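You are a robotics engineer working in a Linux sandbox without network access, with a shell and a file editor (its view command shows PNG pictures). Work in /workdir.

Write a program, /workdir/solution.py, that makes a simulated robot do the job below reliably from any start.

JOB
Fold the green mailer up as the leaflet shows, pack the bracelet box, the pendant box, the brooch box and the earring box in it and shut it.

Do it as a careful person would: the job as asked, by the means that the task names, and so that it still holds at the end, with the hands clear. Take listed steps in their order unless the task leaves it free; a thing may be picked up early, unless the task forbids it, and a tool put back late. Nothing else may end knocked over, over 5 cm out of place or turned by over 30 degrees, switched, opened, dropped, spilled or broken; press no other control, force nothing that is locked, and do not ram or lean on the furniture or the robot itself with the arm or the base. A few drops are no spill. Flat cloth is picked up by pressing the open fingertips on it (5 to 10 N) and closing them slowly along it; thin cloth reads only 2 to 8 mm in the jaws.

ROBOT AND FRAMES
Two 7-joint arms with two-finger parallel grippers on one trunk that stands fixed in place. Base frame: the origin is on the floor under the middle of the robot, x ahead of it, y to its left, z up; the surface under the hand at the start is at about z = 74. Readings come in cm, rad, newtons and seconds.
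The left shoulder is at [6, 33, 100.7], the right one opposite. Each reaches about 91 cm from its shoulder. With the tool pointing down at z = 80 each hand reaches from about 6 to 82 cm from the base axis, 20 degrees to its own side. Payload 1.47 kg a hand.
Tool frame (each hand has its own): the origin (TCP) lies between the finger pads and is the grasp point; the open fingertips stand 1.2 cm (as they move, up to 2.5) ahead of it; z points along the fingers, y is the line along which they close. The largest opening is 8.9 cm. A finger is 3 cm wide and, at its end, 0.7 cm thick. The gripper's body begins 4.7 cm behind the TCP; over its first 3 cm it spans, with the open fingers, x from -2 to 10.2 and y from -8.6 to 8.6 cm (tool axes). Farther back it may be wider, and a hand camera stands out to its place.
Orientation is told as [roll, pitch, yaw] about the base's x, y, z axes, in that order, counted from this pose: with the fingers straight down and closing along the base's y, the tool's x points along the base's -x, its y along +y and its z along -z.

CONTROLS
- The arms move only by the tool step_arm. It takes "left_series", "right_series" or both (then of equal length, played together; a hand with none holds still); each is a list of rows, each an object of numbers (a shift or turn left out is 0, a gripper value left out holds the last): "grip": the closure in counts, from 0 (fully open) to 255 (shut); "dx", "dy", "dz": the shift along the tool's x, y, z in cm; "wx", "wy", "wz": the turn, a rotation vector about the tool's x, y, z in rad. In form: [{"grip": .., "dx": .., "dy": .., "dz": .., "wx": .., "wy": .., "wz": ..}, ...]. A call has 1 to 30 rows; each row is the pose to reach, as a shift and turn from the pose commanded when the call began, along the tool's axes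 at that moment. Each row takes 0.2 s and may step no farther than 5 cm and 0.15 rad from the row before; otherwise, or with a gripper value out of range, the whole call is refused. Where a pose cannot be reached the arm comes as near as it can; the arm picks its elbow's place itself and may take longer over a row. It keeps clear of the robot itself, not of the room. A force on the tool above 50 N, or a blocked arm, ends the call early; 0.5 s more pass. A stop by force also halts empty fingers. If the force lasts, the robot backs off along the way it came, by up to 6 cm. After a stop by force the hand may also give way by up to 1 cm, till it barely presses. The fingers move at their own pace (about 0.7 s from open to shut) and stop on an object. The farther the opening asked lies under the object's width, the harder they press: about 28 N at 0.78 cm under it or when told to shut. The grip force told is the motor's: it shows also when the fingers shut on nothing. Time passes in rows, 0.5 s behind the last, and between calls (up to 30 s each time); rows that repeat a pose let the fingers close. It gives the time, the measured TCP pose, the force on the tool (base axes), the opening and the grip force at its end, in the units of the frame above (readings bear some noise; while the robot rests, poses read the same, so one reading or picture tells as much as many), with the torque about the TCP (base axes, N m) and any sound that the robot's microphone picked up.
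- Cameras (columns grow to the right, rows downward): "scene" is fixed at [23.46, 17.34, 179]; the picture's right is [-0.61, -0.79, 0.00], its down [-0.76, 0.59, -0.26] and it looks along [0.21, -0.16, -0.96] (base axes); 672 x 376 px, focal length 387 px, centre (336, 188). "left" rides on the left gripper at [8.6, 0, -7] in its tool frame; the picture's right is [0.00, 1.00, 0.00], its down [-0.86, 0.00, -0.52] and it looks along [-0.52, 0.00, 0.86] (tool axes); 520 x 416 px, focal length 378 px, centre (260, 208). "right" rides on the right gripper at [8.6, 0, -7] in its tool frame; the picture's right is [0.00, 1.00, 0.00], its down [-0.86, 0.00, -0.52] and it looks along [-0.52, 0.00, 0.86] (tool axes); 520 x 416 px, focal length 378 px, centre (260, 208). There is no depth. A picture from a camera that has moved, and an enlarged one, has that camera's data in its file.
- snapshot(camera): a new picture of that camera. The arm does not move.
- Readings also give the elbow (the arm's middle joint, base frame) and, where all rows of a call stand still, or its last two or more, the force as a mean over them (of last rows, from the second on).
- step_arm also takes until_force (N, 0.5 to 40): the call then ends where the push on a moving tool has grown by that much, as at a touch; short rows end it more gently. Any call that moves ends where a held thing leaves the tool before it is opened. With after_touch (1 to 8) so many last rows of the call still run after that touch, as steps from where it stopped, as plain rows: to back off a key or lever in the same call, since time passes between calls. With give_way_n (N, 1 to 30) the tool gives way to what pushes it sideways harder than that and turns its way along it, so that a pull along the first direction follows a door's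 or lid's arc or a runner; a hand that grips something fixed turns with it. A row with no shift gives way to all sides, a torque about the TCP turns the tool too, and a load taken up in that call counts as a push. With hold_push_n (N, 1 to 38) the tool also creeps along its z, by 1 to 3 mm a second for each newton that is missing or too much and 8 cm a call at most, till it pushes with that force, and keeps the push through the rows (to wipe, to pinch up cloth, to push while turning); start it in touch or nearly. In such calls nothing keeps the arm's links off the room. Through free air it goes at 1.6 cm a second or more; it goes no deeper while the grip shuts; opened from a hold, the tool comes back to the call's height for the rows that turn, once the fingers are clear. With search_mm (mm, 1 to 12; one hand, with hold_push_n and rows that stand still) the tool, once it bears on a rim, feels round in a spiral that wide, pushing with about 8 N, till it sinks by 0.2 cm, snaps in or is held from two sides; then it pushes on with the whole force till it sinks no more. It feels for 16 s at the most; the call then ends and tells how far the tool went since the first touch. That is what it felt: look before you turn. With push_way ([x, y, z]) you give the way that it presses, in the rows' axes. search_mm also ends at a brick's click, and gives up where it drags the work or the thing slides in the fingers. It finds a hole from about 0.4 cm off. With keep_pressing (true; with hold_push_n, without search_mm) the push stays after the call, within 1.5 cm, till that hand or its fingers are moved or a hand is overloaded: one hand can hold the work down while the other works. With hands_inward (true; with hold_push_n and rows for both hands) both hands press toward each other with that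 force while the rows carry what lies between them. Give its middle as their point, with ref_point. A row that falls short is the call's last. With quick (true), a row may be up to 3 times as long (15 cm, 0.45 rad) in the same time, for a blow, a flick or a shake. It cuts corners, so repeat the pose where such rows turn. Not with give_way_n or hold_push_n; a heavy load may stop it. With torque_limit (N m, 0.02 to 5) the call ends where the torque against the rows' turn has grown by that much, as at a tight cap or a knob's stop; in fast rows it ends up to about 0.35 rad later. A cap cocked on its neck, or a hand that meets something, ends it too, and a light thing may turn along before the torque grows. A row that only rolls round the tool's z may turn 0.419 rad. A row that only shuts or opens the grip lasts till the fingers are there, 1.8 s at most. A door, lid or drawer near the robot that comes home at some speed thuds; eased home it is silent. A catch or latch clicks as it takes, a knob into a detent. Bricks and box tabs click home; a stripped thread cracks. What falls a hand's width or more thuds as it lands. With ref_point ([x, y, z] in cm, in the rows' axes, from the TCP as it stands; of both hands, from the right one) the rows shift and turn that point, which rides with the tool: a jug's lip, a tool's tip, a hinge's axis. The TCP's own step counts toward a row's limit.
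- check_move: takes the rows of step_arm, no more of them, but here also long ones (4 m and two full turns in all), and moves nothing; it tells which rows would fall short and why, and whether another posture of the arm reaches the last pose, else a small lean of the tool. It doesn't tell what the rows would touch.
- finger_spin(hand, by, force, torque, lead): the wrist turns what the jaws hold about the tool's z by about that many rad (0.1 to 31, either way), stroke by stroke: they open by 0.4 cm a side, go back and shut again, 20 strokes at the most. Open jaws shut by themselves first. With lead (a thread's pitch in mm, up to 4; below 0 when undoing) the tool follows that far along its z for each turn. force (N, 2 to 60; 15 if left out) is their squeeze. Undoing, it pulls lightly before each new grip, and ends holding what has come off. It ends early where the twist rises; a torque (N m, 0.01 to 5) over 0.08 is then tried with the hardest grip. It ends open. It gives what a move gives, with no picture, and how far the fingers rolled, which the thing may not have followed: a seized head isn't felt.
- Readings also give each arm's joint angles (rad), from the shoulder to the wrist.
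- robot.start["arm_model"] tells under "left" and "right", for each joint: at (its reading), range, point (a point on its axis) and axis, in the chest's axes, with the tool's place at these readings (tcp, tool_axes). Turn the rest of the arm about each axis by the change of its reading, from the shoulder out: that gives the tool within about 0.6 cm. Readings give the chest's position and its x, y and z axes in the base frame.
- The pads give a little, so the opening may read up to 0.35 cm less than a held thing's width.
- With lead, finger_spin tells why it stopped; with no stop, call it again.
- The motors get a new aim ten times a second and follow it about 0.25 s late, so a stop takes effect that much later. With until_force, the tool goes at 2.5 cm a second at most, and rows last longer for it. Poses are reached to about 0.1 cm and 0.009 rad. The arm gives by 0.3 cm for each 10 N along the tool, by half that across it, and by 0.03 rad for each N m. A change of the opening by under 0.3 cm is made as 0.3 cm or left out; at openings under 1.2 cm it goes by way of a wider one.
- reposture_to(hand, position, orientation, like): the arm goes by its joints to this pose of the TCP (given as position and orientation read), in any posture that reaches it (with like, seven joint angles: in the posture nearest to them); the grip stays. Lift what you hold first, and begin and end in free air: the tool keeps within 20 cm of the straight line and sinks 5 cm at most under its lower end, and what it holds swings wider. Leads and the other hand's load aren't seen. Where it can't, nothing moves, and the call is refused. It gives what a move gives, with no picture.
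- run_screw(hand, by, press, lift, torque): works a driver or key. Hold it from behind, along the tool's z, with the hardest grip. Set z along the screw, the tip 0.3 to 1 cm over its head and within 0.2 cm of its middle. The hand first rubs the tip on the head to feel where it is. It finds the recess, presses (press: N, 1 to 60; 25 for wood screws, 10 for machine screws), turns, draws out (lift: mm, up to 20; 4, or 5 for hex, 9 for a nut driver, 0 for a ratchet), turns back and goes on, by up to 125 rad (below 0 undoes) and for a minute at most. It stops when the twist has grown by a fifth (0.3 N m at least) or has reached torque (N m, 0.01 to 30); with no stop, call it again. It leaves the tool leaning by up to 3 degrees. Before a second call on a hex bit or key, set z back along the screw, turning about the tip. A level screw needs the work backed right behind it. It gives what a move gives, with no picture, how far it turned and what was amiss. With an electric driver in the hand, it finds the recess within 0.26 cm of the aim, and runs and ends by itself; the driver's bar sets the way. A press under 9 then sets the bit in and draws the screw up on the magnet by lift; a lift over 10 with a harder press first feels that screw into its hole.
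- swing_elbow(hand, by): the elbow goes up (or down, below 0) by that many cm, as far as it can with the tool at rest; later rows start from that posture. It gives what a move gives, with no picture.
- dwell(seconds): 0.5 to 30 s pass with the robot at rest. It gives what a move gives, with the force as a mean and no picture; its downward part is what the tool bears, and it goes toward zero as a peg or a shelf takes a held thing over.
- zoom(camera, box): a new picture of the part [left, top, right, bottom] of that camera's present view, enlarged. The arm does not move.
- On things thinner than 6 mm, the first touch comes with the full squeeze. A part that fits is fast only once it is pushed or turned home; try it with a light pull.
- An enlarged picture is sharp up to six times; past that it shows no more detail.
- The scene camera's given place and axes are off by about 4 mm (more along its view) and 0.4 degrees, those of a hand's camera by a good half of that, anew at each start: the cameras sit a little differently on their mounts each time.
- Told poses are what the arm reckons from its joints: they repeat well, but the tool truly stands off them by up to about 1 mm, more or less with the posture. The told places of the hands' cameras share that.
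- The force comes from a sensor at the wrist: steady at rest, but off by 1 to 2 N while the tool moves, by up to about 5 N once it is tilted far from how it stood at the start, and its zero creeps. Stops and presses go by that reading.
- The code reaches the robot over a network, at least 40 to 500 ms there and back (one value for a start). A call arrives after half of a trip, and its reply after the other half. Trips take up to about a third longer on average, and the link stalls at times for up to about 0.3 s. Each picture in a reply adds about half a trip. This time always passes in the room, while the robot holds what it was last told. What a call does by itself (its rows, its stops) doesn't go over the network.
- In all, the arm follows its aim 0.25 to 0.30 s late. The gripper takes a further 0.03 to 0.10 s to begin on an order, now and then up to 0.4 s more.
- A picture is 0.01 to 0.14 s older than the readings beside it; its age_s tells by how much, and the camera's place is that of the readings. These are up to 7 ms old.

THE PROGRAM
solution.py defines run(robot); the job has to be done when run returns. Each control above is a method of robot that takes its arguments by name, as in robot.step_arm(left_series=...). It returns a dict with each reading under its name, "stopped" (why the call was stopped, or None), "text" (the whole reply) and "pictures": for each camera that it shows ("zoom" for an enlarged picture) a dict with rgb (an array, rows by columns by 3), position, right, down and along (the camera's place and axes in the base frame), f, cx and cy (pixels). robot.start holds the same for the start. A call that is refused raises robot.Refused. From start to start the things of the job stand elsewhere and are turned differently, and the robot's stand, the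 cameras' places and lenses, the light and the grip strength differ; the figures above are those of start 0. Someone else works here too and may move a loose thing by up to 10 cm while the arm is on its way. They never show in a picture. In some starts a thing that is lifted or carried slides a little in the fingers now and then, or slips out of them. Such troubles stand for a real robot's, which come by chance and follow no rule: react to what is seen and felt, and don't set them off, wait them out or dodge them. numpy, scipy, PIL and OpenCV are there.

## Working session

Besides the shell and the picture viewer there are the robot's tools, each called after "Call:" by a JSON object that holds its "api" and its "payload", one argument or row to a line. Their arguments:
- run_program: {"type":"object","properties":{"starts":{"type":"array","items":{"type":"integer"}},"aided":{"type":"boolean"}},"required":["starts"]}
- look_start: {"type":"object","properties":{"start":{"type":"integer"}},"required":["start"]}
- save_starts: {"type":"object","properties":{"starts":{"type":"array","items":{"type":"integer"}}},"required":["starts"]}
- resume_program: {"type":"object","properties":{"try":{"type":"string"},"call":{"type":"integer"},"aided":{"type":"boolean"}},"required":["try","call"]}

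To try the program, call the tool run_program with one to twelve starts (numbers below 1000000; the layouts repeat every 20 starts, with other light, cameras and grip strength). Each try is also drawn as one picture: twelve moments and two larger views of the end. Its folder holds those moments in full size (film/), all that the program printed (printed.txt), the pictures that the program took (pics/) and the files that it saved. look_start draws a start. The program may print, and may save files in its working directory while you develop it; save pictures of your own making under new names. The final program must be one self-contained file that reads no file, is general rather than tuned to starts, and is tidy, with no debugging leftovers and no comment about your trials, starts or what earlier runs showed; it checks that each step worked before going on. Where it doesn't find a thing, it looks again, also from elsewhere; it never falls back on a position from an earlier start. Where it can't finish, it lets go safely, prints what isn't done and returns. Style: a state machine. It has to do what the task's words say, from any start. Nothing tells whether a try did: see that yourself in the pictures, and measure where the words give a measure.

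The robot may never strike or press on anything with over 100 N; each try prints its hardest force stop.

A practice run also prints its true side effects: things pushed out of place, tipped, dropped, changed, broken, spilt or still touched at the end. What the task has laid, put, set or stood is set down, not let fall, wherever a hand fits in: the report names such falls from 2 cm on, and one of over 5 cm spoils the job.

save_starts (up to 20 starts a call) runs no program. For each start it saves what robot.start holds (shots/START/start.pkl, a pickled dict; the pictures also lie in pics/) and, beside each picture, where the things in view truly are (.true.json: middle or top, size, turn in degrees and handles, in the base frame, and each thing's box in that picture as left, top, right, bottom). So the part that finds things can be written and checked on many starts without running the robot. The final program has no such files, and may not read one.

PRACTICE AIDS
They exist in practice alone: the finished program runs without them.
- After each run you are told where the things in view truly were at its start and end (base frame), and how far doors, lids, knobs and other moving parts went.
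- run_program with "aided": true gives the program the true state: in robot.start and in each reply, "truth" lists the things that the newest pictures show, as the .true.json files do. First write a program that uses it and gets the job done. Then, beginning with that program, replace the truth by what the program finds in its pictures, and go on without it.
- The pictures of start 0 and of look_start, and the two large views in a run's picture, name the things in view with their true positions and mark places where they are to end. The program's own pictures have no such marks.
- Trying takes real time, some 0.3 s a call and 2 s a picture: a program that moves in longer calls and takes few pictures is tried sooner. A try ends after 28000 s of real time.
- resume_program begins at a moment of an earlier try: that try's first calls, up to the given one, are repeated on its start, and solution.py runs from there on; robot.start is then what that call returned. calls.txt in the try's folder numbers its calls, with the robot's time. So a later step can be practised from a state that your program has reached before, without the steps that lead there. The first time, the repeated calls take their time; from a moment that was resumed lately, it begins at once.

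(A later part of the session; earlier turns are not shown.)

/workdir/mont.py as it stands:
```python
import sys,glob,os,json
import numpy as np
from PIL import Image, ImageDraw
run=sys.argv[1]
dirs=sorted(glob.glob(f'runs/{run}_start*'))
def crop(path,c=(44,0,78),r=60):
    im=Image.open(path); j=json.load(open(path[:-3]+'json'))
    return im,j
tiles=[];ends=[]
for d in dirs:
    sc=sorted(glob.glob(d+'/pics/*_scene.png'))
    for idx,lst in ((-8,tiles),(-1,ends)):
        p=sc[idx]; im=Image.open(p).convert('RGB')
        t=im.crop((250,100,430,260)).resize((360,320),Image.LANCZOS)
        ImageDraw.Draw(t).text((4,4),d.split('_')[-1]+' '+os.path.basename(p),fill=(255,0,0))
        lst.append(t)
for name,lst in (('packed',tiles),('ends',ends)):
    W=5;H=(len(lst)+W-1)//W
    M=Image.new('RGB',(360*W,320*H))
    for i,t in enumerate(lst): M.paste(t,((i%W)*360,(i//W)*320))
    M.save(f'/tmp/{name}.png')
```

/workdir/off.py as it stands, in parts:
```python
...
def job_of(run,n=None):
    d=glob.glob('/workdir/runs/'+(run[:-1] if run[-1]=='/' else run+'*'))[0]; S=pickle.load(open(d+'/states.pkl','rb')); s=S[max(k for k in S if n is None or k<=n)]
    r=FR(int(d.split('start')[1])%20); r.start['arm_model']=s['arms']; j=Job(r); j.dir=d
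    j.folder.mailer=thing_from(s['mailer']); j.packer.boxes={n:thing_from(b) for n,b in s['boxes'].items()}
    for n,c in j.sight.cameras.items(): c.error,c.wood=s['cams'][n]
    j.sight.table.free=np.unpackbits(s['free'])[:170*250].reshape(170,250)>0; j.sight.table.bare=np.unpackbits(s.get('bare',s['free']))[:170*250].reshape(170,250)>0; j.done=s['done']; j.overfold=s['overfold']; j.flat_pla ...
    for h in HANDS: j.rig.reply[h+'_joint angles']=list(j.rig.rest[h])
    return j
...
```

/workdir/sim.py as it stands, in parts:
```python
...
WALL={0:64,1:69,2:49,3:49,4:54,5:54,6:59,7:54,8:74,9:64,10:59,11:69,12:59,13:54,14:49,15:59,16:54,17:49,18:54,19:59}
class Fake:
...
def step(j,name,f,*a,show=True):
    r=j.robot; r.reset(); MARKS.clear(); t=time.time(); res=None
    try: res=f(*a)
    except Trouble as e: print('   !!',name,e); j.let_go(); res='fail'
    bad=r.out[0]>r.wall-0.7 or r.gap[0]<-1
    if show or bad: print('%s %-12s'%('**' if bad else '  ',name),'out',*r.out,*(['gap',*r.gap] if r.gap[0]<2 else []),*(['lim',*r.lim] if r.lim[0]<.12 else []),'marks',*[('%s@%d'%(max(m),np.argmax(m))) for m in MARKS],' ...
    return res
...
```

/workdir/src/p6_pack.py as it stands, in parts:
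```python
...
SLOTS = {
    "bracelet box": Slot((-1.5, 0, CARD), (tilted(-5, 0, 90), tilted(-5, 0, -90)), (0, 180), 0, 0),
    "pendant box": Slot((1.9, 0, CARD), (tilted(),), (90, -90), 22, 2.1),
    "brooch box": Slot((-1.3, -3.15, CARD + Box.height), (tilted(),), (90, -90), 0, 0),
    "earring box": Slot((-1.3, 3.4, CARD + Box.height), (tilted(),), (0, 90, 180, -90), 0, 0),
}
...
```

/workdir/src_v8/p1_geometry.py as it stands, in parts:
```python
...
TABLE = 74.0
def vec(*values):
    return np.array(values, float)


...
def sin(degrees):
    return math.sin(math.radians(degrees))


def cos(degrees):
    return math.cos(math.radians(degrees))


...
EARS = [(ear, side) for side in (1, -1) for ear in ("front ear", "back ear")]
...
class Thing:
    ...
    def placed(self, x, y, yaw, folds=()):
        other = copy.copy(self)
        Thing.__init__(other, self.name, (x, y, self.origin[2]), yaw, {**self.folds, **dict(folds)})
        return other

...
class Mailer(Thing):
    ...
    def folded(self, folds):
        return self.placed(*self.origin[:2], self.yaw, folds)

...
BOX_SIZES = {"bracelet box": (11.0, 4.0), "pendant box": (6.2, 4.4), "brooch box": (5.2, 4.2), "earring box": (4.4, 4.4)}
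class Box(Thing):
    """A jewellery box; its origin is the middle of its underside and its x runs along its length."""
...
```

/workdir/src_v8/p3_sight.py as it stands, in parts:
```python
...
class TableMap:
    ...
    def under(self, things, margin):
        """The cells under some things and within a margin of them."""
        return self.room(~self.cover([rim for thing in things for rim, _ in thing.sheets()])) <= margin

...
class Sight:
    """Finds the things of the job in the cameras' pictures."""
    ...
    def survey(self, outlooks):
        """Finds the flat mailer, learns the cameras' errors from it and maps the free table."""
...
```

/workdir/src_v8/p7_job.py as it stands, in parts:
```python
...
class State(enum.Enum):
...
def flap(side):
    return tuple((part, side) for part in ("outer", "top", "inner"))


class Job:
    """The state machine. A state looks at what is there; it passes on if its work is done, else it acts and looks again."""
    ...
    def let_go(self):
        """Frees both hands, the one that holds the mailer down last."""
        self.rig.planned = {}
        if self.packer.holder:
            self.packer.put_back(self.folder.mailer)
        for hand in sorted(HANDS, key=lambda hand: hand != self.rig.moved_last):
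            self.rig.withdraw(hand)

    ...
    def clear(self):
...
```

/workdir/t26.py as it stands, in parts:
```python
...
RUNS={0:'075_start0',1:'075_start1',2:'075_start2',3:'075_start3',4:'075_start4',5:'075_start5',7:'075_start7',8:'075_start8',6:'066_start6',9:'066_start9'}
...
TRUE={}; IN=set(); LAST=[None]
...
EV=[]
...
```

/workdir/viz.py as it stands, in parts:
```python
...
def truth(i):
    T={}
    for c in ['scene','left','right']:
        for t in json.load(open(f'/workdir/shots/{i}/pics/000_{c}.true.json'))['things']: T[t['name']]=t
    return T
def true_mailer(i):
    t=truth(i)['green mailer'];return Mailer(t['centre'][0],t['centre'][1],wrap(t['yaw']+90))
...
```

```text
truly, at the end (base frame, cm): green mailer left wall top middle [43.8, 9.9, 80.1], turned to 86.6 degrees (shut 90.0, open 0.0); green mailer right wall top middle [44.0, -9.2, 80.0], turned to 91.3 degrees (shut 90.0, open 0.0); green mailer left outer wall middle [43.8, 10.2, 77.1], turned to 89.5 degrees (shut 90.0, open 0.0); green mailer left lid wing middle [43.8, 9.1, 77.7], turned to 89.0 degrees (shut 90.0, open 0.0); green mailer left inner wall middle [43.8, 9.5, 77.2], turned to 92.7 degrees (shut 90.0, open 0.0); green mailer right outer wall middle [44.0, -9.5, 77.1], turned to 89.5 degrees (shut 90.0, open 0.0); green mailer right lid wing middle [44.1, -8.4, 77.6], turned to 89.0 degrees (shut 90.0, open 0.0); green mailer right inner wall middle [44.0, -8.8, 77.1], turned to 88.0 degrees (shut 90.0, open 0.0); green mailer lid middle [43.9, 0.3, 79.8], turned to 91.1 degrees (shut 90.0, open 0.0); green mailer front wall middle [38.2, 0.3, 77.1], turned to 89.1 degrees (shut 90.0, open 0.0); green mailer tuck flap middle [38.5, 0.3, 77.0], turned to 88.5 degrees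 (shut 90.0, open 0.0); green mailer back wall middle [49.5, 0.4, 77.1], turned to 91.3 degrees (shut 90.0, open 0.0)
truly, parts that move: green mailer right inner wall turns from 90 (shut) to 0 (open) degrees: 0 at the start, 0 to 108.9 on the way, 88 at the end; green mailer right wall top turns from 90 (shut) to 0 (open) degrees: 0 at the start, -0.5 to 99.1 on the way, 91.3 at the end; green mailer right outer wall turns from 90 (shut) to 0 (open) degrees: -0 at the start, -0 to 90.4 on the way, 89.5 at the end; green mailer left inner wall turns from 90 (shut) to 0 (open) degrees: 0 at the start, 0 to 108.5 on the way, 92.7 at the end; green mailer left wall top turns from 90 (shut) to 0 (open) degrees: 0 at the start, 0 to 98.2 on the way, 86.6 at the end; green mailer left back ear turns from 90 (shut) to 0 (open) degrees: 0 at the start, -31.6 to 143.7 on the way, 89.5 at the end; green mailer left outer wall turns from 90 (shut) to 0 (open) degrees: -0 at the start, -0 to 90.5 on the way, 89.5 at the end; green mailer right front ear turns from 90 (shut) to 0 (open) degrees: -0 at the start, -31.7 to 151.2 on the way, 89.5 at the end
Trying to pack the boxes: the brooch box is not properly in the fingers.

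start 126: the program ran to its end; ended at 1145 s after 541 calls; force stops 0; side effects: none; picture: runs/092_start126/film.png
truly, at the start (base frame, cm): green mailer middle [39.0, 2.3, 74.1], turned -92.0 degrees; bracelet box middle [52.2, 25.2, 74.8], turned -113.0 degrees; green mailer inside top [39.4, 2.3, 74.3], turned -92.0 degrees; pendant box middle [38.7, -37.1, 74.8], turned 85.0 degrees; brooch box middle [57.8, -30.3, 74.8], turned -21.0 degrees; earring box middle [28.7, 32.6, 74.8], turned 171.0 degrees; green mailer right wall top middle [38.5, -13.8, 74.1], turned to 0.0 degrees (shut 90.0, open 0.0); green mailer right inner wall middle [38.4, -17.0, 74.1], turned to 0.0 degrees (shut 90.0, open 0.0); green mailer right back ear middle [47.1, -9.9, 74.1], turned to 0.0 degrees (shut 90.0, open 0.0); green mailer right outer wall middle [38.6, -10.5, 74.1], turned to -0.0 degrees (shut 90.0, open 0.0); green mailer right lid wing middle [55.8, -9.1, 74.1], turned to 0.0 degrees (shut 90.0, open 0.0); green mailer right front ear middle [30.2, -9.4, 74.1], turned to -0.0 degrees (shut 90.0, open 0.0); green mailer back wall middle [47.6, 2.0, 74.1], turned to -0.0 degrees (shut 90.0, open 0.0); green mailer lid middle [56.0, 1.8, 74.1], turned to -0.0 degrees (shut 90.0, open 0.0); green mailer left inner wall middle [39.6, 21.6, 74.1], turned to 0.0 degrees (shut 90.0, open 0.0); green mailer left wall top middle [39.5, 18.4, 74.1], turned to 0.0 degrees (shut 90.0, open 0.0)
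truly, at the end (base frame, cm): green mailer right wall top middle [44.1, -11.0, 80.1], turned to 88.4 degrees (shut 90.0, open 0.0); green mailer left wall top middle [44.1, 8.1, 80.1], turned to 85.9 degrees (shut 90.0, open 0.0); green mailer right outer wall middle [44.1, -11.3, 77.1], turned to 89.5 degrees (shut 90.0, open 0.0); green mailer right lid wing middle [44.2, -10.2, 77.6], turned to 89.0 degrees (shut 90.0, open 0.0); green mailer right inner wall middle [44.1, -10.6, 77.2], turned to 90.9 degrees (shut 90.0, open 0.0); green mailer left outer wall middle [44.1, 8.4, 77.1], turned to 89.5 degrees (shut 90.0, open 0.0); green mailer left lid wing middle [44.2, 7.3, 77.7], turned to 89.0 degrees (shut 90.0, open 0.0); green mailer left inner wall middle [44.1, 7.7, 77.2], turned to 93.4 degrees (shut 90.0, open 0.0); ring box lid middle [36.5, -49.5, 74.8], turned -97.0 degrees; green mailer lid middle [44.1, -1.4, 79.8], turned to 91.2 degrees (shut 90.0, open 0.0); green mailer front wall middle [38.4, -1.4, 77.1], turned to 89.2 degrees (shut 90.0, open 0.0); green mailer tuck flap middle [38.7, -1.4, 77.0], turned to 88.4 degrees (shut 90.0, open 0.0); green mailer back wall middle [49.7, -1.4, 77.1], turned to 91.2 degrees (shut 90.0, open 0.0)
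truly, parts that move: green mailer right wall top turns from 90 (shut) to 0 (open) degrees: 0 at the start, -0.4 to 98.2 on the way, 88.4 at the end; green mailer right inner wall turns from 90 (shut) to 0 (open) degrees: 0 at the start, 0 to 107.3 on the way, 90.9 at the end; green mailer right back ear turns from 90 (shut) to 0 (open) degrees: 0 at the start, -38.1 to 145.2 on the way, 89.5 at the end; green mailer right outer wall turns from 90 (shut) to 0 (open) degrees: -0 at the start, -0 to 90.5 on the way, 89.5 at the end; green mailer right lid wing turns from 90 (shut) to 0 (open) degrees: 0 at the start, 0 to 172 on the way, 89 at the end; green mailer right front ear turns from 90 (shut) to 0 (open) degrees: -0 at the start, -35 to 147.4 on the way, 89.5 at the end; green mailer back wall turns from 90 (shut) to 0 (open) degrees: -0 at the start, -0 to 151.9 on the way, 91.2 at the end; green mailer lid turns from 90 (shut) to 0 (open) degrees: -0 at the start, -10.4 to 91.2 on the way, 91.2 at the end
Trying to pack the boxes: the bracelet box is not properly in the fingers.

start 127: the program ran to its end; ended at 1275 s after 511 calls; force stops 0; side effects: none; picture: runs/092_start127/film.png
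truly, at the start (base frame, cm): green mailer middle [37.6, -14.8, 74.1], turned -77.0 degrees; bracelet box middle [50.0, 9.9, 74.8], turned 168.0 degrees; green mailer inside top [38.0, -14.7, 74.3], turned -77.0 degrees; pendant box middle [60.6, -28.2, 74.8], turned -170.0 degrees; brooch box middle [54.7, -43.4, 74.8], turned 172.0 degrees; earring box middle [55.5, 22.5, 74.8], turned -45.0 degrees; green mailer left back ear middle [43.1, -1.2, 74.1], turned to 0.0 degrees (shut 90.0, open 0.0); green mailer left lid wing middle [51.8, -0.3, 74.1], turned to 0.0 degrees (shut 90.0, open 0.0); green mailer left inner wall middle [33.1, 4.0, 74.1], turned to 0.0 degrees (shut 90.0, open 0.0); green mailer left wall top middle [33.9, 0.8, 74.1], turned to 0.0 degrees (shut 90.0, open 0.0); green mailer left outer wall middle [34.6, -2.4, 74.1], turned to -0.0 degrees (shut 90.0, open 0.0); green mailer lid middle [54.2, -10.9, 74.1], turned to -0.0 degrees (shut 90.0, open 0.0); green mailer back wall middle [46.0, -12.8, 74.1], turned to -0.0 degrees (shut 90.0, open 0.0); green mailer right inner wall middle [42.1, -33.6, 74.1], turned to 0.0 degrees (shut 90.0, open 0.0); green mailer left front ear middle [26.6, -5.1, 74.1], turned to -0.0 degrees (shut 90.0, open 0.0); green mailer right wall top middle [41.3, -30.5, 74.1], turned to 0.0 degrees (shut 90.0, open 0.0)
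truly, at the end (base frame, cm): green mailer left wall top middle [43.6, 9.6, 80.1], turned to 87.2 degrees (shut 90.0, open 0.0); green mailer right wall top middle [43.9, -9.5, 80.1], turned to 85.8 degrees (shut 90.0, open 0.0); green mailer left outer wall middle [43.6, 9.9, 77.1], turned to 89.5 degrees (shut 90.0, open 0.0); green mailer right outer wall middle [43.9, -9.8, 77.1], turned to 89.5 degrees (shut 90.0, open 0.0); green mailer left lid wing middle [43.7, 8.8, 77.7], turned to 89.0 degrees (shut 90.0, open 0.0); green mailer right lid wing middle [43.9, -8.7, 77.6], turned to 89.0 degrees (shut 90.0, open 0.0); green mailer left inner wall middle [43.6, 9.2, 77.2], turned to 92.1 degrees (shut 90.0, open 0.0); green mailer right inner wall middle [43.9, -9.1, 77.2], turned to 93.5 degrees (shut 90.0, open 0.0); green mailer lid middle [43.8, 0.1, 79.8], turned to 91.1 degrees (shut 90.0, open 0.0); ring box lid middle [36.5, -54.5, 74.8], turned -97.0 degrees; green mailer front wall middle [38.1, 0.0, 77.1], turned to 89.1 degrees (shut 90.0, open 0.0); green mailer tuck flap middle [38.4, 0.0, 77.0], turned to 88.5 degrees (shut 90.0, open 0.0); green mailer back wall middle [49.4, 0.1, 77.1], turned to 91.3 degrees (shut 90.0, open 0.0)
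truly, parts that move: green mailer left back ear turns from 90 (shut) to 0 (open) degrees: 0 at the start, -42.6 to 145 on the way, 89.5 at the end; green mailer left lid wing turns from 90 (shut) to 0 (open) degrees: 0 at the start, 0 to 166.3 on the way, 89 at the end; green mailer left inner wall turns from 90 (shut) to 0 (open) degrees: 0 at the start, 0 to 109.1 on the way, 92.1 at the end; green mailer left wall top turns from 90 (shut) to 0 (open) degrees: 0 at the start, 0 to 98.1 on the way, 87.2 at the end; green mailer left outer wall turns from 90 (shut) to 0 (open) degrees: -0 at the start, -0 to 90.5 on the way, 89.5 at the end; green mailer lid turns from 90 (shut) to 0 (open) degrees: -0 at the start, -9.2 to 91.1 on the way, 91.1 at the end; green mailer back wall turns from 90 (shut) to 0 (open) degrees: -0 at the start, -0 to 153 on the way, 91.3 at the end; green mailer right inner wall turns from 90 (shut) to 0 (open) degrees: 0 at the start, 0 to 109.4 on the way, 93.5 at the end

start 128: the program ran to its end; ended at 1219 s after 518 calls; force stops 0; side effects: none; picture: runs/092_start128/film.png
truly, at the start (base frame, cm): green mailer middle [44.8, 7.7, 74.1], turned -101.0 degrees; bracelet box middle [62.1, 28.2, 74.8], turned -75.0 degrees; green mailer inside top [45.2, 7.6, 74.3], turned -101.0 degrees; pendant box middle [67.9, -14.1, 74.8], turned -26.0 degrees; brooch box middle [48.3, -23.1, 74.8], turned 135.0 degrees; earring box middle [70.6, 30.5, 74.8], turned -90.0 degrees; green mailer right inner wall middle [41.0, -11.3, 74.1], turned to 0.0 degrees (shut 90.0, open 0.0); green mailer right wall top middle [41.6, -8.1, 74.1], turned to 0.0 degrees (shut 90.0, open 0.0); green mailer right outer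 wall middle [42.3, -4.9, 74.1], turned to -0.0 degrees (shut 90.0, open 0.0); green mailer right back ear middle [50.7, -5.7, 74.1], turned to 0.0 degrees (shut 90.0, open 0.0); green mailer left front ear middle [38.9, 21.1, 74.1], turned to -0.0 degrees (shut 90.0, open 0.0); green mailer left wall top middle [48.0, 23.5, 74.1], turned to 0.0 degrees (shut 90.0, open 0.0); green mailer left inner wall middle [48.6, 26.6, 74.1], turned to 0.0 degrees (shut 90.0, open 0.0); green mailer left outer wall middle [47.3, 20.2, 74.1], turned to -0.0 degrees (shut 90.0, open 0.0); green mailer right front ear middle [34.1, -2.4, 74.1], turned to -0.0 degrees (shut 90.0, open 0.0); green mailer right lid wing middle [59.5, -6.4, 74.1], turned to 0.0 degrees (shut 90.0, open 0.0)
truly, at the end (base frame, cm): ring box lid middle [46.5, -34.5, 74.8], turned -97.0 degrees; green mailer left wall top middle [44.4, 9.8, 80.1], turned to 86.7 degrees (shut 90.0, open 0.0); green mailer right wall top middle [44.5, -9.3, 80.1], turned to 89.6 degrees (shut 90.0, open 0.0); green mailer left outer wall middle [44.4, 10.1, 77.1], turned to 89.5 degrees (shut 90.0, open 0.0); green mailer left lid wing middle [44.5, 9.0, 77.7], turned to 89.0 degrees (shut 90.0, open 0.0); green mailer right outer wall middle [44.5, -9.6, 77.1], turned to 89.5 degrees (shut 90.0, open 0.0); green mailer left inner wall middle [44.4, 9.4, 77.2], turned to 92.6 degrees (shut 90.0, open 0.0); green mailer right lid wing middle [44.5, -8.5, 77.6], turned to 89.0 degrees (shut 90.0, open 0.0); green mailer right inner wall middle [44.5, -8.9, 77.2], turned to 89.7 degrees (shut 90.0, open 0.0); gold box neck middle [63.0, -35.0, 75.7], turned -84.0 degrees; green mailer lid middle [44.5, 0.2, 79.8], turned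 to 91.2 degrees (shut 90.0, open 0.0); green mailer front wall middle [38.8, 0.2, 77.1], turned to 89.2 degrees (shut 90.0, open 0.0); green mailer tuck flap middle [39.1, 0.2, 77.0], turned to 88.4 degrees (shut 90.0, open 0.0); green mailer back wall middle [50.0, 0.3, 77.1], turned to 91.2 degrees (shut 90.0, open 0.0)
truly, parts that move: green mailer right inner wall turns from 90 (shut) to 0 (open) degrees: 0 at the start, 0 to 110.1 on the way, 89.7 at the end; green mailer right wall top turns from 90 (shut) to 0 (open) degrees: 0 at the start, -0.5 to 95.5 on the way, 89.6 at the end; green mailer right outer wall turns from 90 (shut) to 0 (open) degrees: -0 at the start, -0 to 90.4 on the way, 89.5 at the end; green mailer right back ear turns from 90 (shut) to 0 (open) degrees: 0 at the start, -30.5 to 145.7 on the way, 89.5 at the end; green mailer left front ear turns from 90 (shut) to 0 (open) degrees: -0 at the start, -31.3 to 151.2 on the way, 89.5 at the end; green mailer left wall top turns from 90 (shut) to 0 (open) degrees: 0 at the start, 0 to 98.1 on the way, 86.7 at the end; green mailer left inner wall turns from 90 (shut) to 0 (open) degrees: 0 at the start, 0 to 108.9 on the way, 92.6 at the end; green mailer left outer wall turns from 90 (shut) to 0 (open) degrees: -0 at the start, -0 to 90.5 on the way, 89.5 at the end

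start 129: the program ran to its end; ended at 1075 s after 521 calls; force stops 0; side effects: none; picture: runs/092_start129/film.png
truly, at the start (base frame, cm): green mailer middle [39.4, -6.5, 74.1], turned -56.0 degrees; bracelet box middle [59.6, 30.4, 74.8], turned -131.0 degrees; green mailer inside top [39.8, -6.2, 74.3], turned -56.0 degrees; pendant box middle [55.5, -34.0, 74.8], turned -71.0 degrees; brooch box middle [66.3, -17.6, 74.8], turned 83.0 degrees; earring box middle [37.7, 36.2, 74.8], turned -93.0 degrees; green mailer right outer wall middle [46.5, -17.1, 74.1], turned to -0.0 degrees (shut 90.0, open 0.0); green mailer right front ear middle [39.0, -21.1, 74.1], turned to -0.0 degrees (shut 90.0, open 0.0); green mailer right wall top middle [48.4, -19.8, 74.1], turned to 0.0 degrees (shut 90.0, open 0.0); green mailer right inner wall middle [50.2, -22.5, 74.1], turned to 0.0 degrees (shut 90.0, open 0.0); green mailer right back ear middle [53.1, -11.7, 74.1], turned to 0.0 degrees (shut 90.0, open 0.0); green mailer front wall middle [32.3, -11.2, 74.1], turned to 0.0 degrees (shut 90.0, open 0.0); green mailer back wall middle [46.6, -1.7, 74.1], turned to -0.0 degrees (shut 90.0, open 0.0); green mailer right lid wing middle [59.7, -6.0, 74.1], turned to 0.0 degrees (shut 90.0, open 0.0); green mailer left back ear middle [39.8, 8.2, 74.1], turned to 0.0 degrees (shut 90.0, open 0.0); green mailer left inner wall middle [28.7, 9.6, 74.1], turned to 0.0 degrees (shut 90.0, open 0.0)
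truly, at the end (base frame, cm): green mailer left wall top middle [44.0, 9.6, 80.1], turned to 88.4 degrees (shut 90.0, open 0.0); green mailer right wall top middle [44.5, -9.4, 80.1], turned to 89.0 degrees (shut 90.0, open 0.0); green mailer left outer wall middle [44.0, 10.0, 77.1], turned to 89.5 degrees (shut 90.0, open 0.0); ring box lid middle [36.5, -44.5, 74.8], turned -97.0 degrees; green mailer right outer wall middle [44.5, -9.7, 77.1], turned to 89.5 degrees (shut 90.0, open 0.0); green mailer left lid wing middle [44.0, 8.8, 77.7], turned to 89.0 degrees (shut 90.0, open 0.0); green mailer left inner wall middle [44.0, 9.2, 77.2], turned to 90.9 degrees (shut 90.0, open 0.0); green mailer right lid wing middle [44.5, -8.6, 77.6], turned to 89.0 degrees (shut 90.0, open 0.0); green mailer right inner wall middle [44.5, -9.0, 77.2], turned to 90.3 degrees (shut 90.0, open 0.0); green mailer lid middle [44.3, 0.1, 79.8], turned to 91.2 degrees (shut 90.0, open 0.0); green mailer front wall middle [38.5, 0.0, 77.1], turned to 89.2 degrees (shut 90.0, open 0.0); green mailer tuck flap middle [38.8, 0.0, 77.0], turned to 88.4 degrees (shut 90.0, open 0.0); green mailer back wall middle [49.8, 0.3, 77.1], turned to 91.2 degrees (shut 90.0, open 0.0)
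truly, parts that move: green mailer right outer wall turns from 90 (shut) to 0 (open) degrees: -0 at the start, -0 to 90.5 on the way, 89.5 at the end; green mailer right front ear turns from 90 (shut) to 0 (open) degrees: -0 at the start, -31.3 to 149.5 on the way, 89.5 at the end; green mailer right wall top turns from 90 (shut) to 0 (open) degrees: 0 at the start, -0.4 to 99 on the way, 89 at the end; green mailer right inner wall turns from 90 (shut) to 0 (open) degrees: 0 at the start, 0 to 108.9 on the way, 90.3 at the end; green mailer right back ear turns from 90 (shut) to 0 (open) degrees: 0 at the start, -32 to 147.1 on the way, 89.5 at the end; green mailer front wall turns from 90 (shut) to 0 (open) degrees: 0 at the start, 0 to 150.7 on the way, 89.2 at the end; green mailer back wall turns from 90 (shut) to 0 (open) degrees: -0 at the start, -0 to 150.2 on the way, 91.2 at the end; green mailer right lid wing turns from 90 (shut) to 0 (open) degrees: 0 at the start, 0 to 170.1 on the way, 89 at the end
Trying to pack the boxes: the brooch box is not properly in the fingers.
Trying to pack the boxes: the earring box is no longer under the hand.
Trying to pack the boxes: the earring box is not properly in the fingers.
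```

```bash
cd /workdir
cat sim.py; cat off.py; nproc; python3 mont.py 092
```

```text
# kinematic stand-in for the robot: checks planning and clearances offline
exec(open('/workdir/off.py').read())
import sys,time
WALL={0:64,1:69,2:49,3:49,4:54,5:54,6:59,7:54,8:74,9:64,10:59,11:69,12:59,13:54,14:49,15:59,16:54,17:49,18:54,19:59}
class Fake:
    class Refused(Exception): pass
    def __init__(s,i):
        s.start=load(i); s.arms=arms_of(s.start); s.q={h:np.array(s.start[h+'_joint angles']) for h in HANDS}; s.g={h:0 for h in HANDS}; s.wall=WALL[i]
        s.aim={h:Pose(*s.arms[h].forward(s.q[h])[:2],0) for h in HANDS}; s.reset(); s.n=0; s.start={**s.start,**s.reply('')}; s.tall=None
    def reset(s): s.out=(-99,); s.gap=(99,); s.lim=(9,); s.leaf=(99,)
    def where(s):
        f=sys._getframe(); n=[]
        while f: n.append(f.f_code.co_name); f=f.f_back
        return [k for k in n if k not in ('where','watch','step_arm','reposture_to','call','move','go','shift','push','grip','reposture')][0]
    def watch(s):
        B={h:s.arms[h].balls(s.q[h]) for h in HANDS}; y=B['left'][:,1]+BALL_RADII
        if y.max()>s.out[0]: s.out=(round(float(y.max()),1),int(y.argmax()),s.where())
        g=np.linalg.norm(B['left'][:,None]-B['right'],axis=2)-BALL_RADII[:,None]-BALL_RADII; g[ARM_BALLS:,ARM_BALLS:]=99
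        if g.min()<s.gap[0]: s.gap=(round(float(g.min()),1),s.where())
        for h in HANDS:
            a=s.arms[h]; l=np.minimum(s.q[h]-a.low,a.high-s.q[h])
            if l.min()<s.lim[0]: s.lim=(round(float(l.min()),2),h[0],int(l.argmin())+1,s.where())
    def reply(s,text):
        r={'stopped':None,'text':text+' click','time_s':0}
        for h in HANDS:
            p,R,_,_=s.arms[h].forward(s.q[h]); r.update({h+'_position':p,h+'_orientation':Rotation.from_matrix(R@TOOL_DOWN).as_euler('xyz'),h+'_ft_force':[0,0,0],h+'_torque':[0,0,0],h+'_grip_force':9,h+'_gripper_width':opening(s.g[h]),h+'_joint angles':s.q[h]})
        return r
    def step_arm(s,**a):
        text=''; start=dict(s.aim); s.n+=1
        for k in range(max(len(a.get(h+'_series',[])) for h in HANDS)):
            for h in HANDS:
                if h+'_series' in a:
                    r=a[h+'_series'][k]; o=start[h]; s.g[h]=r['grip']
                    s.aim[h]=Pose(o.point(vec(r['dx'],r['dy'],r['dz'])),o.axes@from_rotvec((r['wx'],r['wy'],r['wz'])),0)
                    q=s.arms[h].solve(s.aim[h],s.q[h])
                    if q is None: text='out of reach'; print('   SHORT',h,s.where())
                    else: s.q[h]=q
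            s.watch()
            if text: break
        if text: s.aim={h:Pose(*s.arms[h].forward(s.q[h])[:2],0) for h in HANDS}
        return s.reply(text)
    def reposture_to(s,hand,position,orientation,like):
        s.n+=1
        for q in np.linspace(s.q[hand],like,12): s.q[hand]=q; s.watch()
        s.aim[hand]=Pose(*s.arms[hand].forward(q)[:2],0); return s.reply('')
Folder.pinch=lambda s,hand,*a: s.rig.grip(hand,SHUT)
Packer.check_hold=lambda *a: None
Packer.slide_in_hand=lambda *a: np.zeros(3)
Sight.views=lambda *a: []
Sight.confirm=lambda *a: None
MARKS=[]
_choose=Rig.choose
def choose(rig,options,paths_of,*a):
    marks=[]; plan=rig.plan
    def p(paths): r=plan(paths); marks.append(round(float(r[0]),1)); return r
    rig.plan=p
    try: return _choose(rig,options,paths_of,*a)
    finally:
        del rig.plan
        if marks: MARKS.append(marks)
Rig.choose=choose
def step(j,name,f,*a,show=True):
    r=j.robot; r.reset(); MARKS.clear(); t=time.time(); res=None
    try: res=f(*a)
    except Trouble as e: print('   !!',name,e); j.let_go(); res='fail'
    bad=r.out[0]>r.wall-0.7 or r.gap[0]<-1
    if show or bad: print('%s %-12s'%('**' if bad else '  ',name),'out',*r.out,*(['gap',*r.gap] if r.gap[0]<2 else []),*(['lim',*r.lim] if r.lim[0]<.12 else []),'marks',*[('%s@%d'%(max(m),np.argmax(m))) for m in MARKS],'%.0fs'%(time.time()-t))
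    return res
def folding(j,bench):
    f=j.folder; f.mailer=bench.folded({'back':30,'front':35})
    step(j,'back',f.raise_back_wall,150); j.assume({'back':88}); step(j,'front',f.raise_front_wall,150); j.assume({'front':84})
def rest_of(j,bench):
    f=j.folder; f.mailer=bench.folded({'back':88,'front':84})
    for s in (1,-1): step(j,'ears%d'%s,f.fold_ears,s)
    j.assume(dict.fromkeys(EARS,75.)); step(j,'loosen',f.loosen_flap,-1); j.assume({('outer',-1):35})
    step(j,'left',f.fold_side,1,j.aside()); j.assume(dict.fromkeys(flap(1),90.))
    step(j,'right',f.fold_side,-1,bench); j.assume(dict.fromkeys(flap(-1),90.)); j.assume({'front':90,'back':90})
    step(j,'tuck',f.break_tuck,-1)
    for s in (-1,1): step(j,'wing%d'%s,f.fold_wing,s)
    step(j,'lid',lambda: (f.swing_lid(1),f.let_up('left')))
exec(open('/workdir/viz.py').read())
import glob
exec(''.join(open(f).read() for f in sorted(glob.glob('/workdir/src/p[2-7]_*.py'))))
np.set_printoptions(precision=2, suppress=True, linewidth=200)
class FR:
    Refused=KeyError
    def __init__(s,i): s.start=load(i)
def rig_of(i): return Rig(FR(i))
def hh(a,b): return min(hand_gap(a,hand_points(b)),hand_gap(b,hand_points(a)))
def thing_from(s): return s and (Mailer(s[1],s[2],s[4]).folded(s[5]) if s[0]=='mailer' else Box(s[0],s[1:4],s[4]))
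def job_of(run,n=None):
    d=glob.glob('/workdir/runs/'+(run[:-1] if run[-1]=='/' else run+'*'))[0]; S=pickle.load(open(d+'/states.pkl','rb')); s=S[max(k for k in S if n is None or k<=n)]
    r=FR(int(d.split('start')[1])%20); r.start['arm_model']=s['arms']; j=Job(r); j.dir=d
    j.folder.mailer=thing_from(s['mailer']); j.packer.boxes={n:thing_from(b) for n,b in s['boxes'].items()}
    for n,c in j.sight.cameras.items(): c.error,c.wood=s['cams'][n]
    j.sight.table.free=np.unpackbits(s['free'])[:170*250].reshape(170,250)>0; j.sight.table.bare=np.unpackbits(s.get('bare',s['free']))[:170*250].reshape(170,250)>0; j.done=s['done']; j.overfold=s['overfold']; j.flat_place,j.bench=map(thing_from,s['places'])
    for h in HANDS: j.rig.reply[h+'_joint angles']=list(j.rig.rest[h])
    return j
def views_from_file(j,name):
    V=[]; keep=j.rig.reply
    for d in pickle.load(open(j.dir+'/'+name,'rb')):
        j.rig.reply=d['reply']; v=View(j.sight.cameras[d['cam']],d['pic'],j.rig); v.rgb=d['pic']['rgb']; v.n=d['n']; V.append(v)
    j.rig.reply=keep
    return V
def overlay(v,thing,size=(520,416)):
    im=v.rgb.copy()
    for rim,_ in thing.sheets(): cv2.polylines(im,[np.round(v.project(rim)*16).astype(np.int32)],True,(255,0,0),1,cv2.LINE_AA,4)
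    return cv2.resize(im,size)
Job.robot=property(lambda s: s.rig.robot)
2
```

View /workdir/runs/092_start123/film.png

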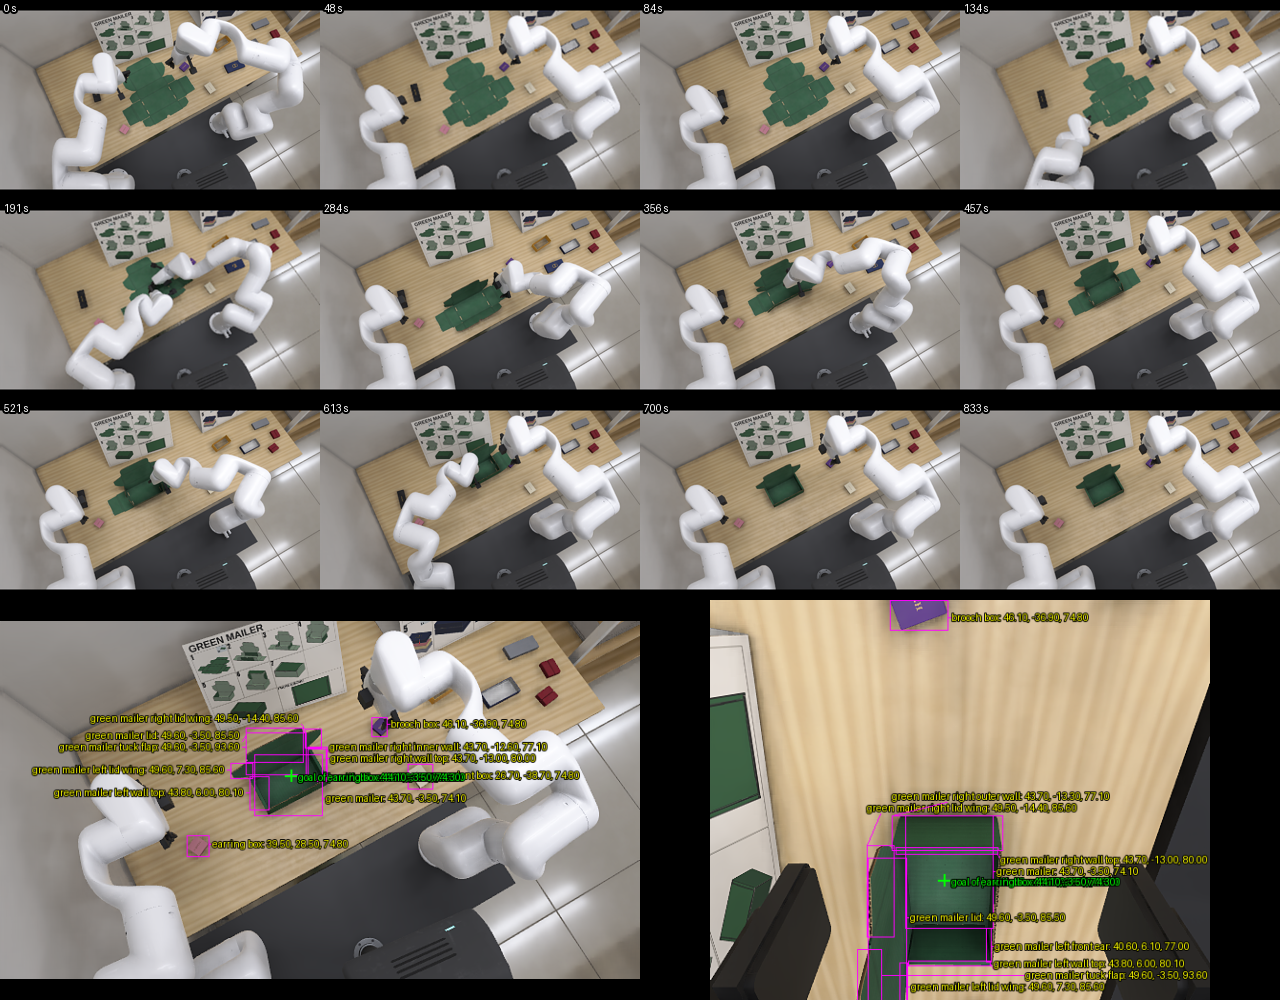

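```bash
cd /workdir && cat > t27.py <<'E'
import sys
ARGS=sys.argv[1:]; __name__='x'
exec(open('/workdir/t26.py').read())
# every box displaced by 10 cm from where it starts and from where it is staged
Sight.box_in=lambda s,name,views,e=(): TRUE[name]
likeness=lambda *a: 1.0
def setup(i):
    j0=job_of(RUNS[i]+'/',30); j=Job(Fake(i)); j.let_go(); j.sight.table=t=j0.sight.table; IN.clear(); EV.clear(); TRUE.clear()
    m=true_mailer(i)
    for n in BOX_SIZES:
        b=j0.packer.boxes[n]; T=truth(i).get(n)
        TRUE[n]=Box(n,(*T['centre'][:2],TABLE),b.yaw if b else 0) if T else b
    first=dict(TRUE)
    Sight.survey=lambda s,n: (m,dict(TRUE)); j.survey()
    for k in range(10):
        if step(j,'clear',j.clear,show=False) is State.BREAK_IN: break
    return j,first,dict(TRUE)
def one(j,staged,n,b):
    names=list(SLOTS); before=names[:names.index(n)]
    TRUE.update(staged); TRUE[n]=b; IN.clear(); IN.update(before); EV.clear(); j.done=set(before); j.turns.clear()
    j.packer.boxes={k:None if k in before else v for k,v in TRUE.items()}
    j.folder.mailer=j.bench.folded({**dict.fromkeys([*flap(1),*flap(-1),*EARS,'front','back'],90.)})
    bad=0
    for k in range(8):
        bad+=step(j,'pack',j.pack,show=False)=='fail'
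        if n in IN or bad>1: break
    return n in IN
def cases(i,j,first,staged):
    t=j.sight.table
    for n in SLOTS:
        for o in {id(x):x for x in (first[n],staged[n])}.values():
            for a in range(0,360,45):
                b=o.placed(*(o.origin[:2]+10*vec(cos(a),sin(a))),o.yaw)
                if not (t.under([b],0.5)&(~t.free|t.under([j.bench.folded(dict.fromkeys([*flap(1),*flap(-1),*EARS,'front','back'],90.))]+[v for k,v in staged.items() if k!=n],0))).any(): yield n,b
if ARGS:
  for i in eval(ARGS[0]):
    j,first,staged=setup(i); t0=time.time(); N=F=0
    for n,b in list(cases(i,j,first,staged)):
        ok=one(j,staged,n,b); N+=1; F+=not ok
        if not ok: print('FAIL',i,'wall',WALL[i],repr(n),'%.1f,%.1f,%.0f'%(*b.origin[:2],b.yaw),*EV,flush=True)
    print('layout',i,F,'of',N,'%.0fs'%(time.time()-t0),flush=True)
E
export OMP_NUM_THREADS=1 OPENBLAS_NUM_THREADS=1; (timeout 560 python3 t27.py 'range(0,20,2)' > /tmp/a0.txt 2>&1 &) ; timeout 560 python3 t27.py 'range(1,20,2)' > /tmp/a1.txt 2>&1; grep -hv '!!' /tmp/a0.txt /tmp/a1.txt | cut -c1-140 | head -70
```

```text
FAIL 0 wall 64 'bracelet box' 26.1,38.7,41
layout 0 1 of 36 201s
layout 2 0 of 25 67s
FAIL 4 wall 54 'bracelet box' 55.4,7.9,88
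layout 4 1 of 42 139s
layout 6 0 of 41 61s
layout 1 0 of 31 76s
FAIL 3 wall 49 'bracelet box' 57.0,41.5,169
layout 3 1 of 48 87s
layout 5 0 of 40 80s
layout 7 0 of 40 125s
layout 9 0 of 35 61s
layout 11 0 of 25 66s
FAIL 13 wall 54 'pendant box' 87.2,-25.9,49
```

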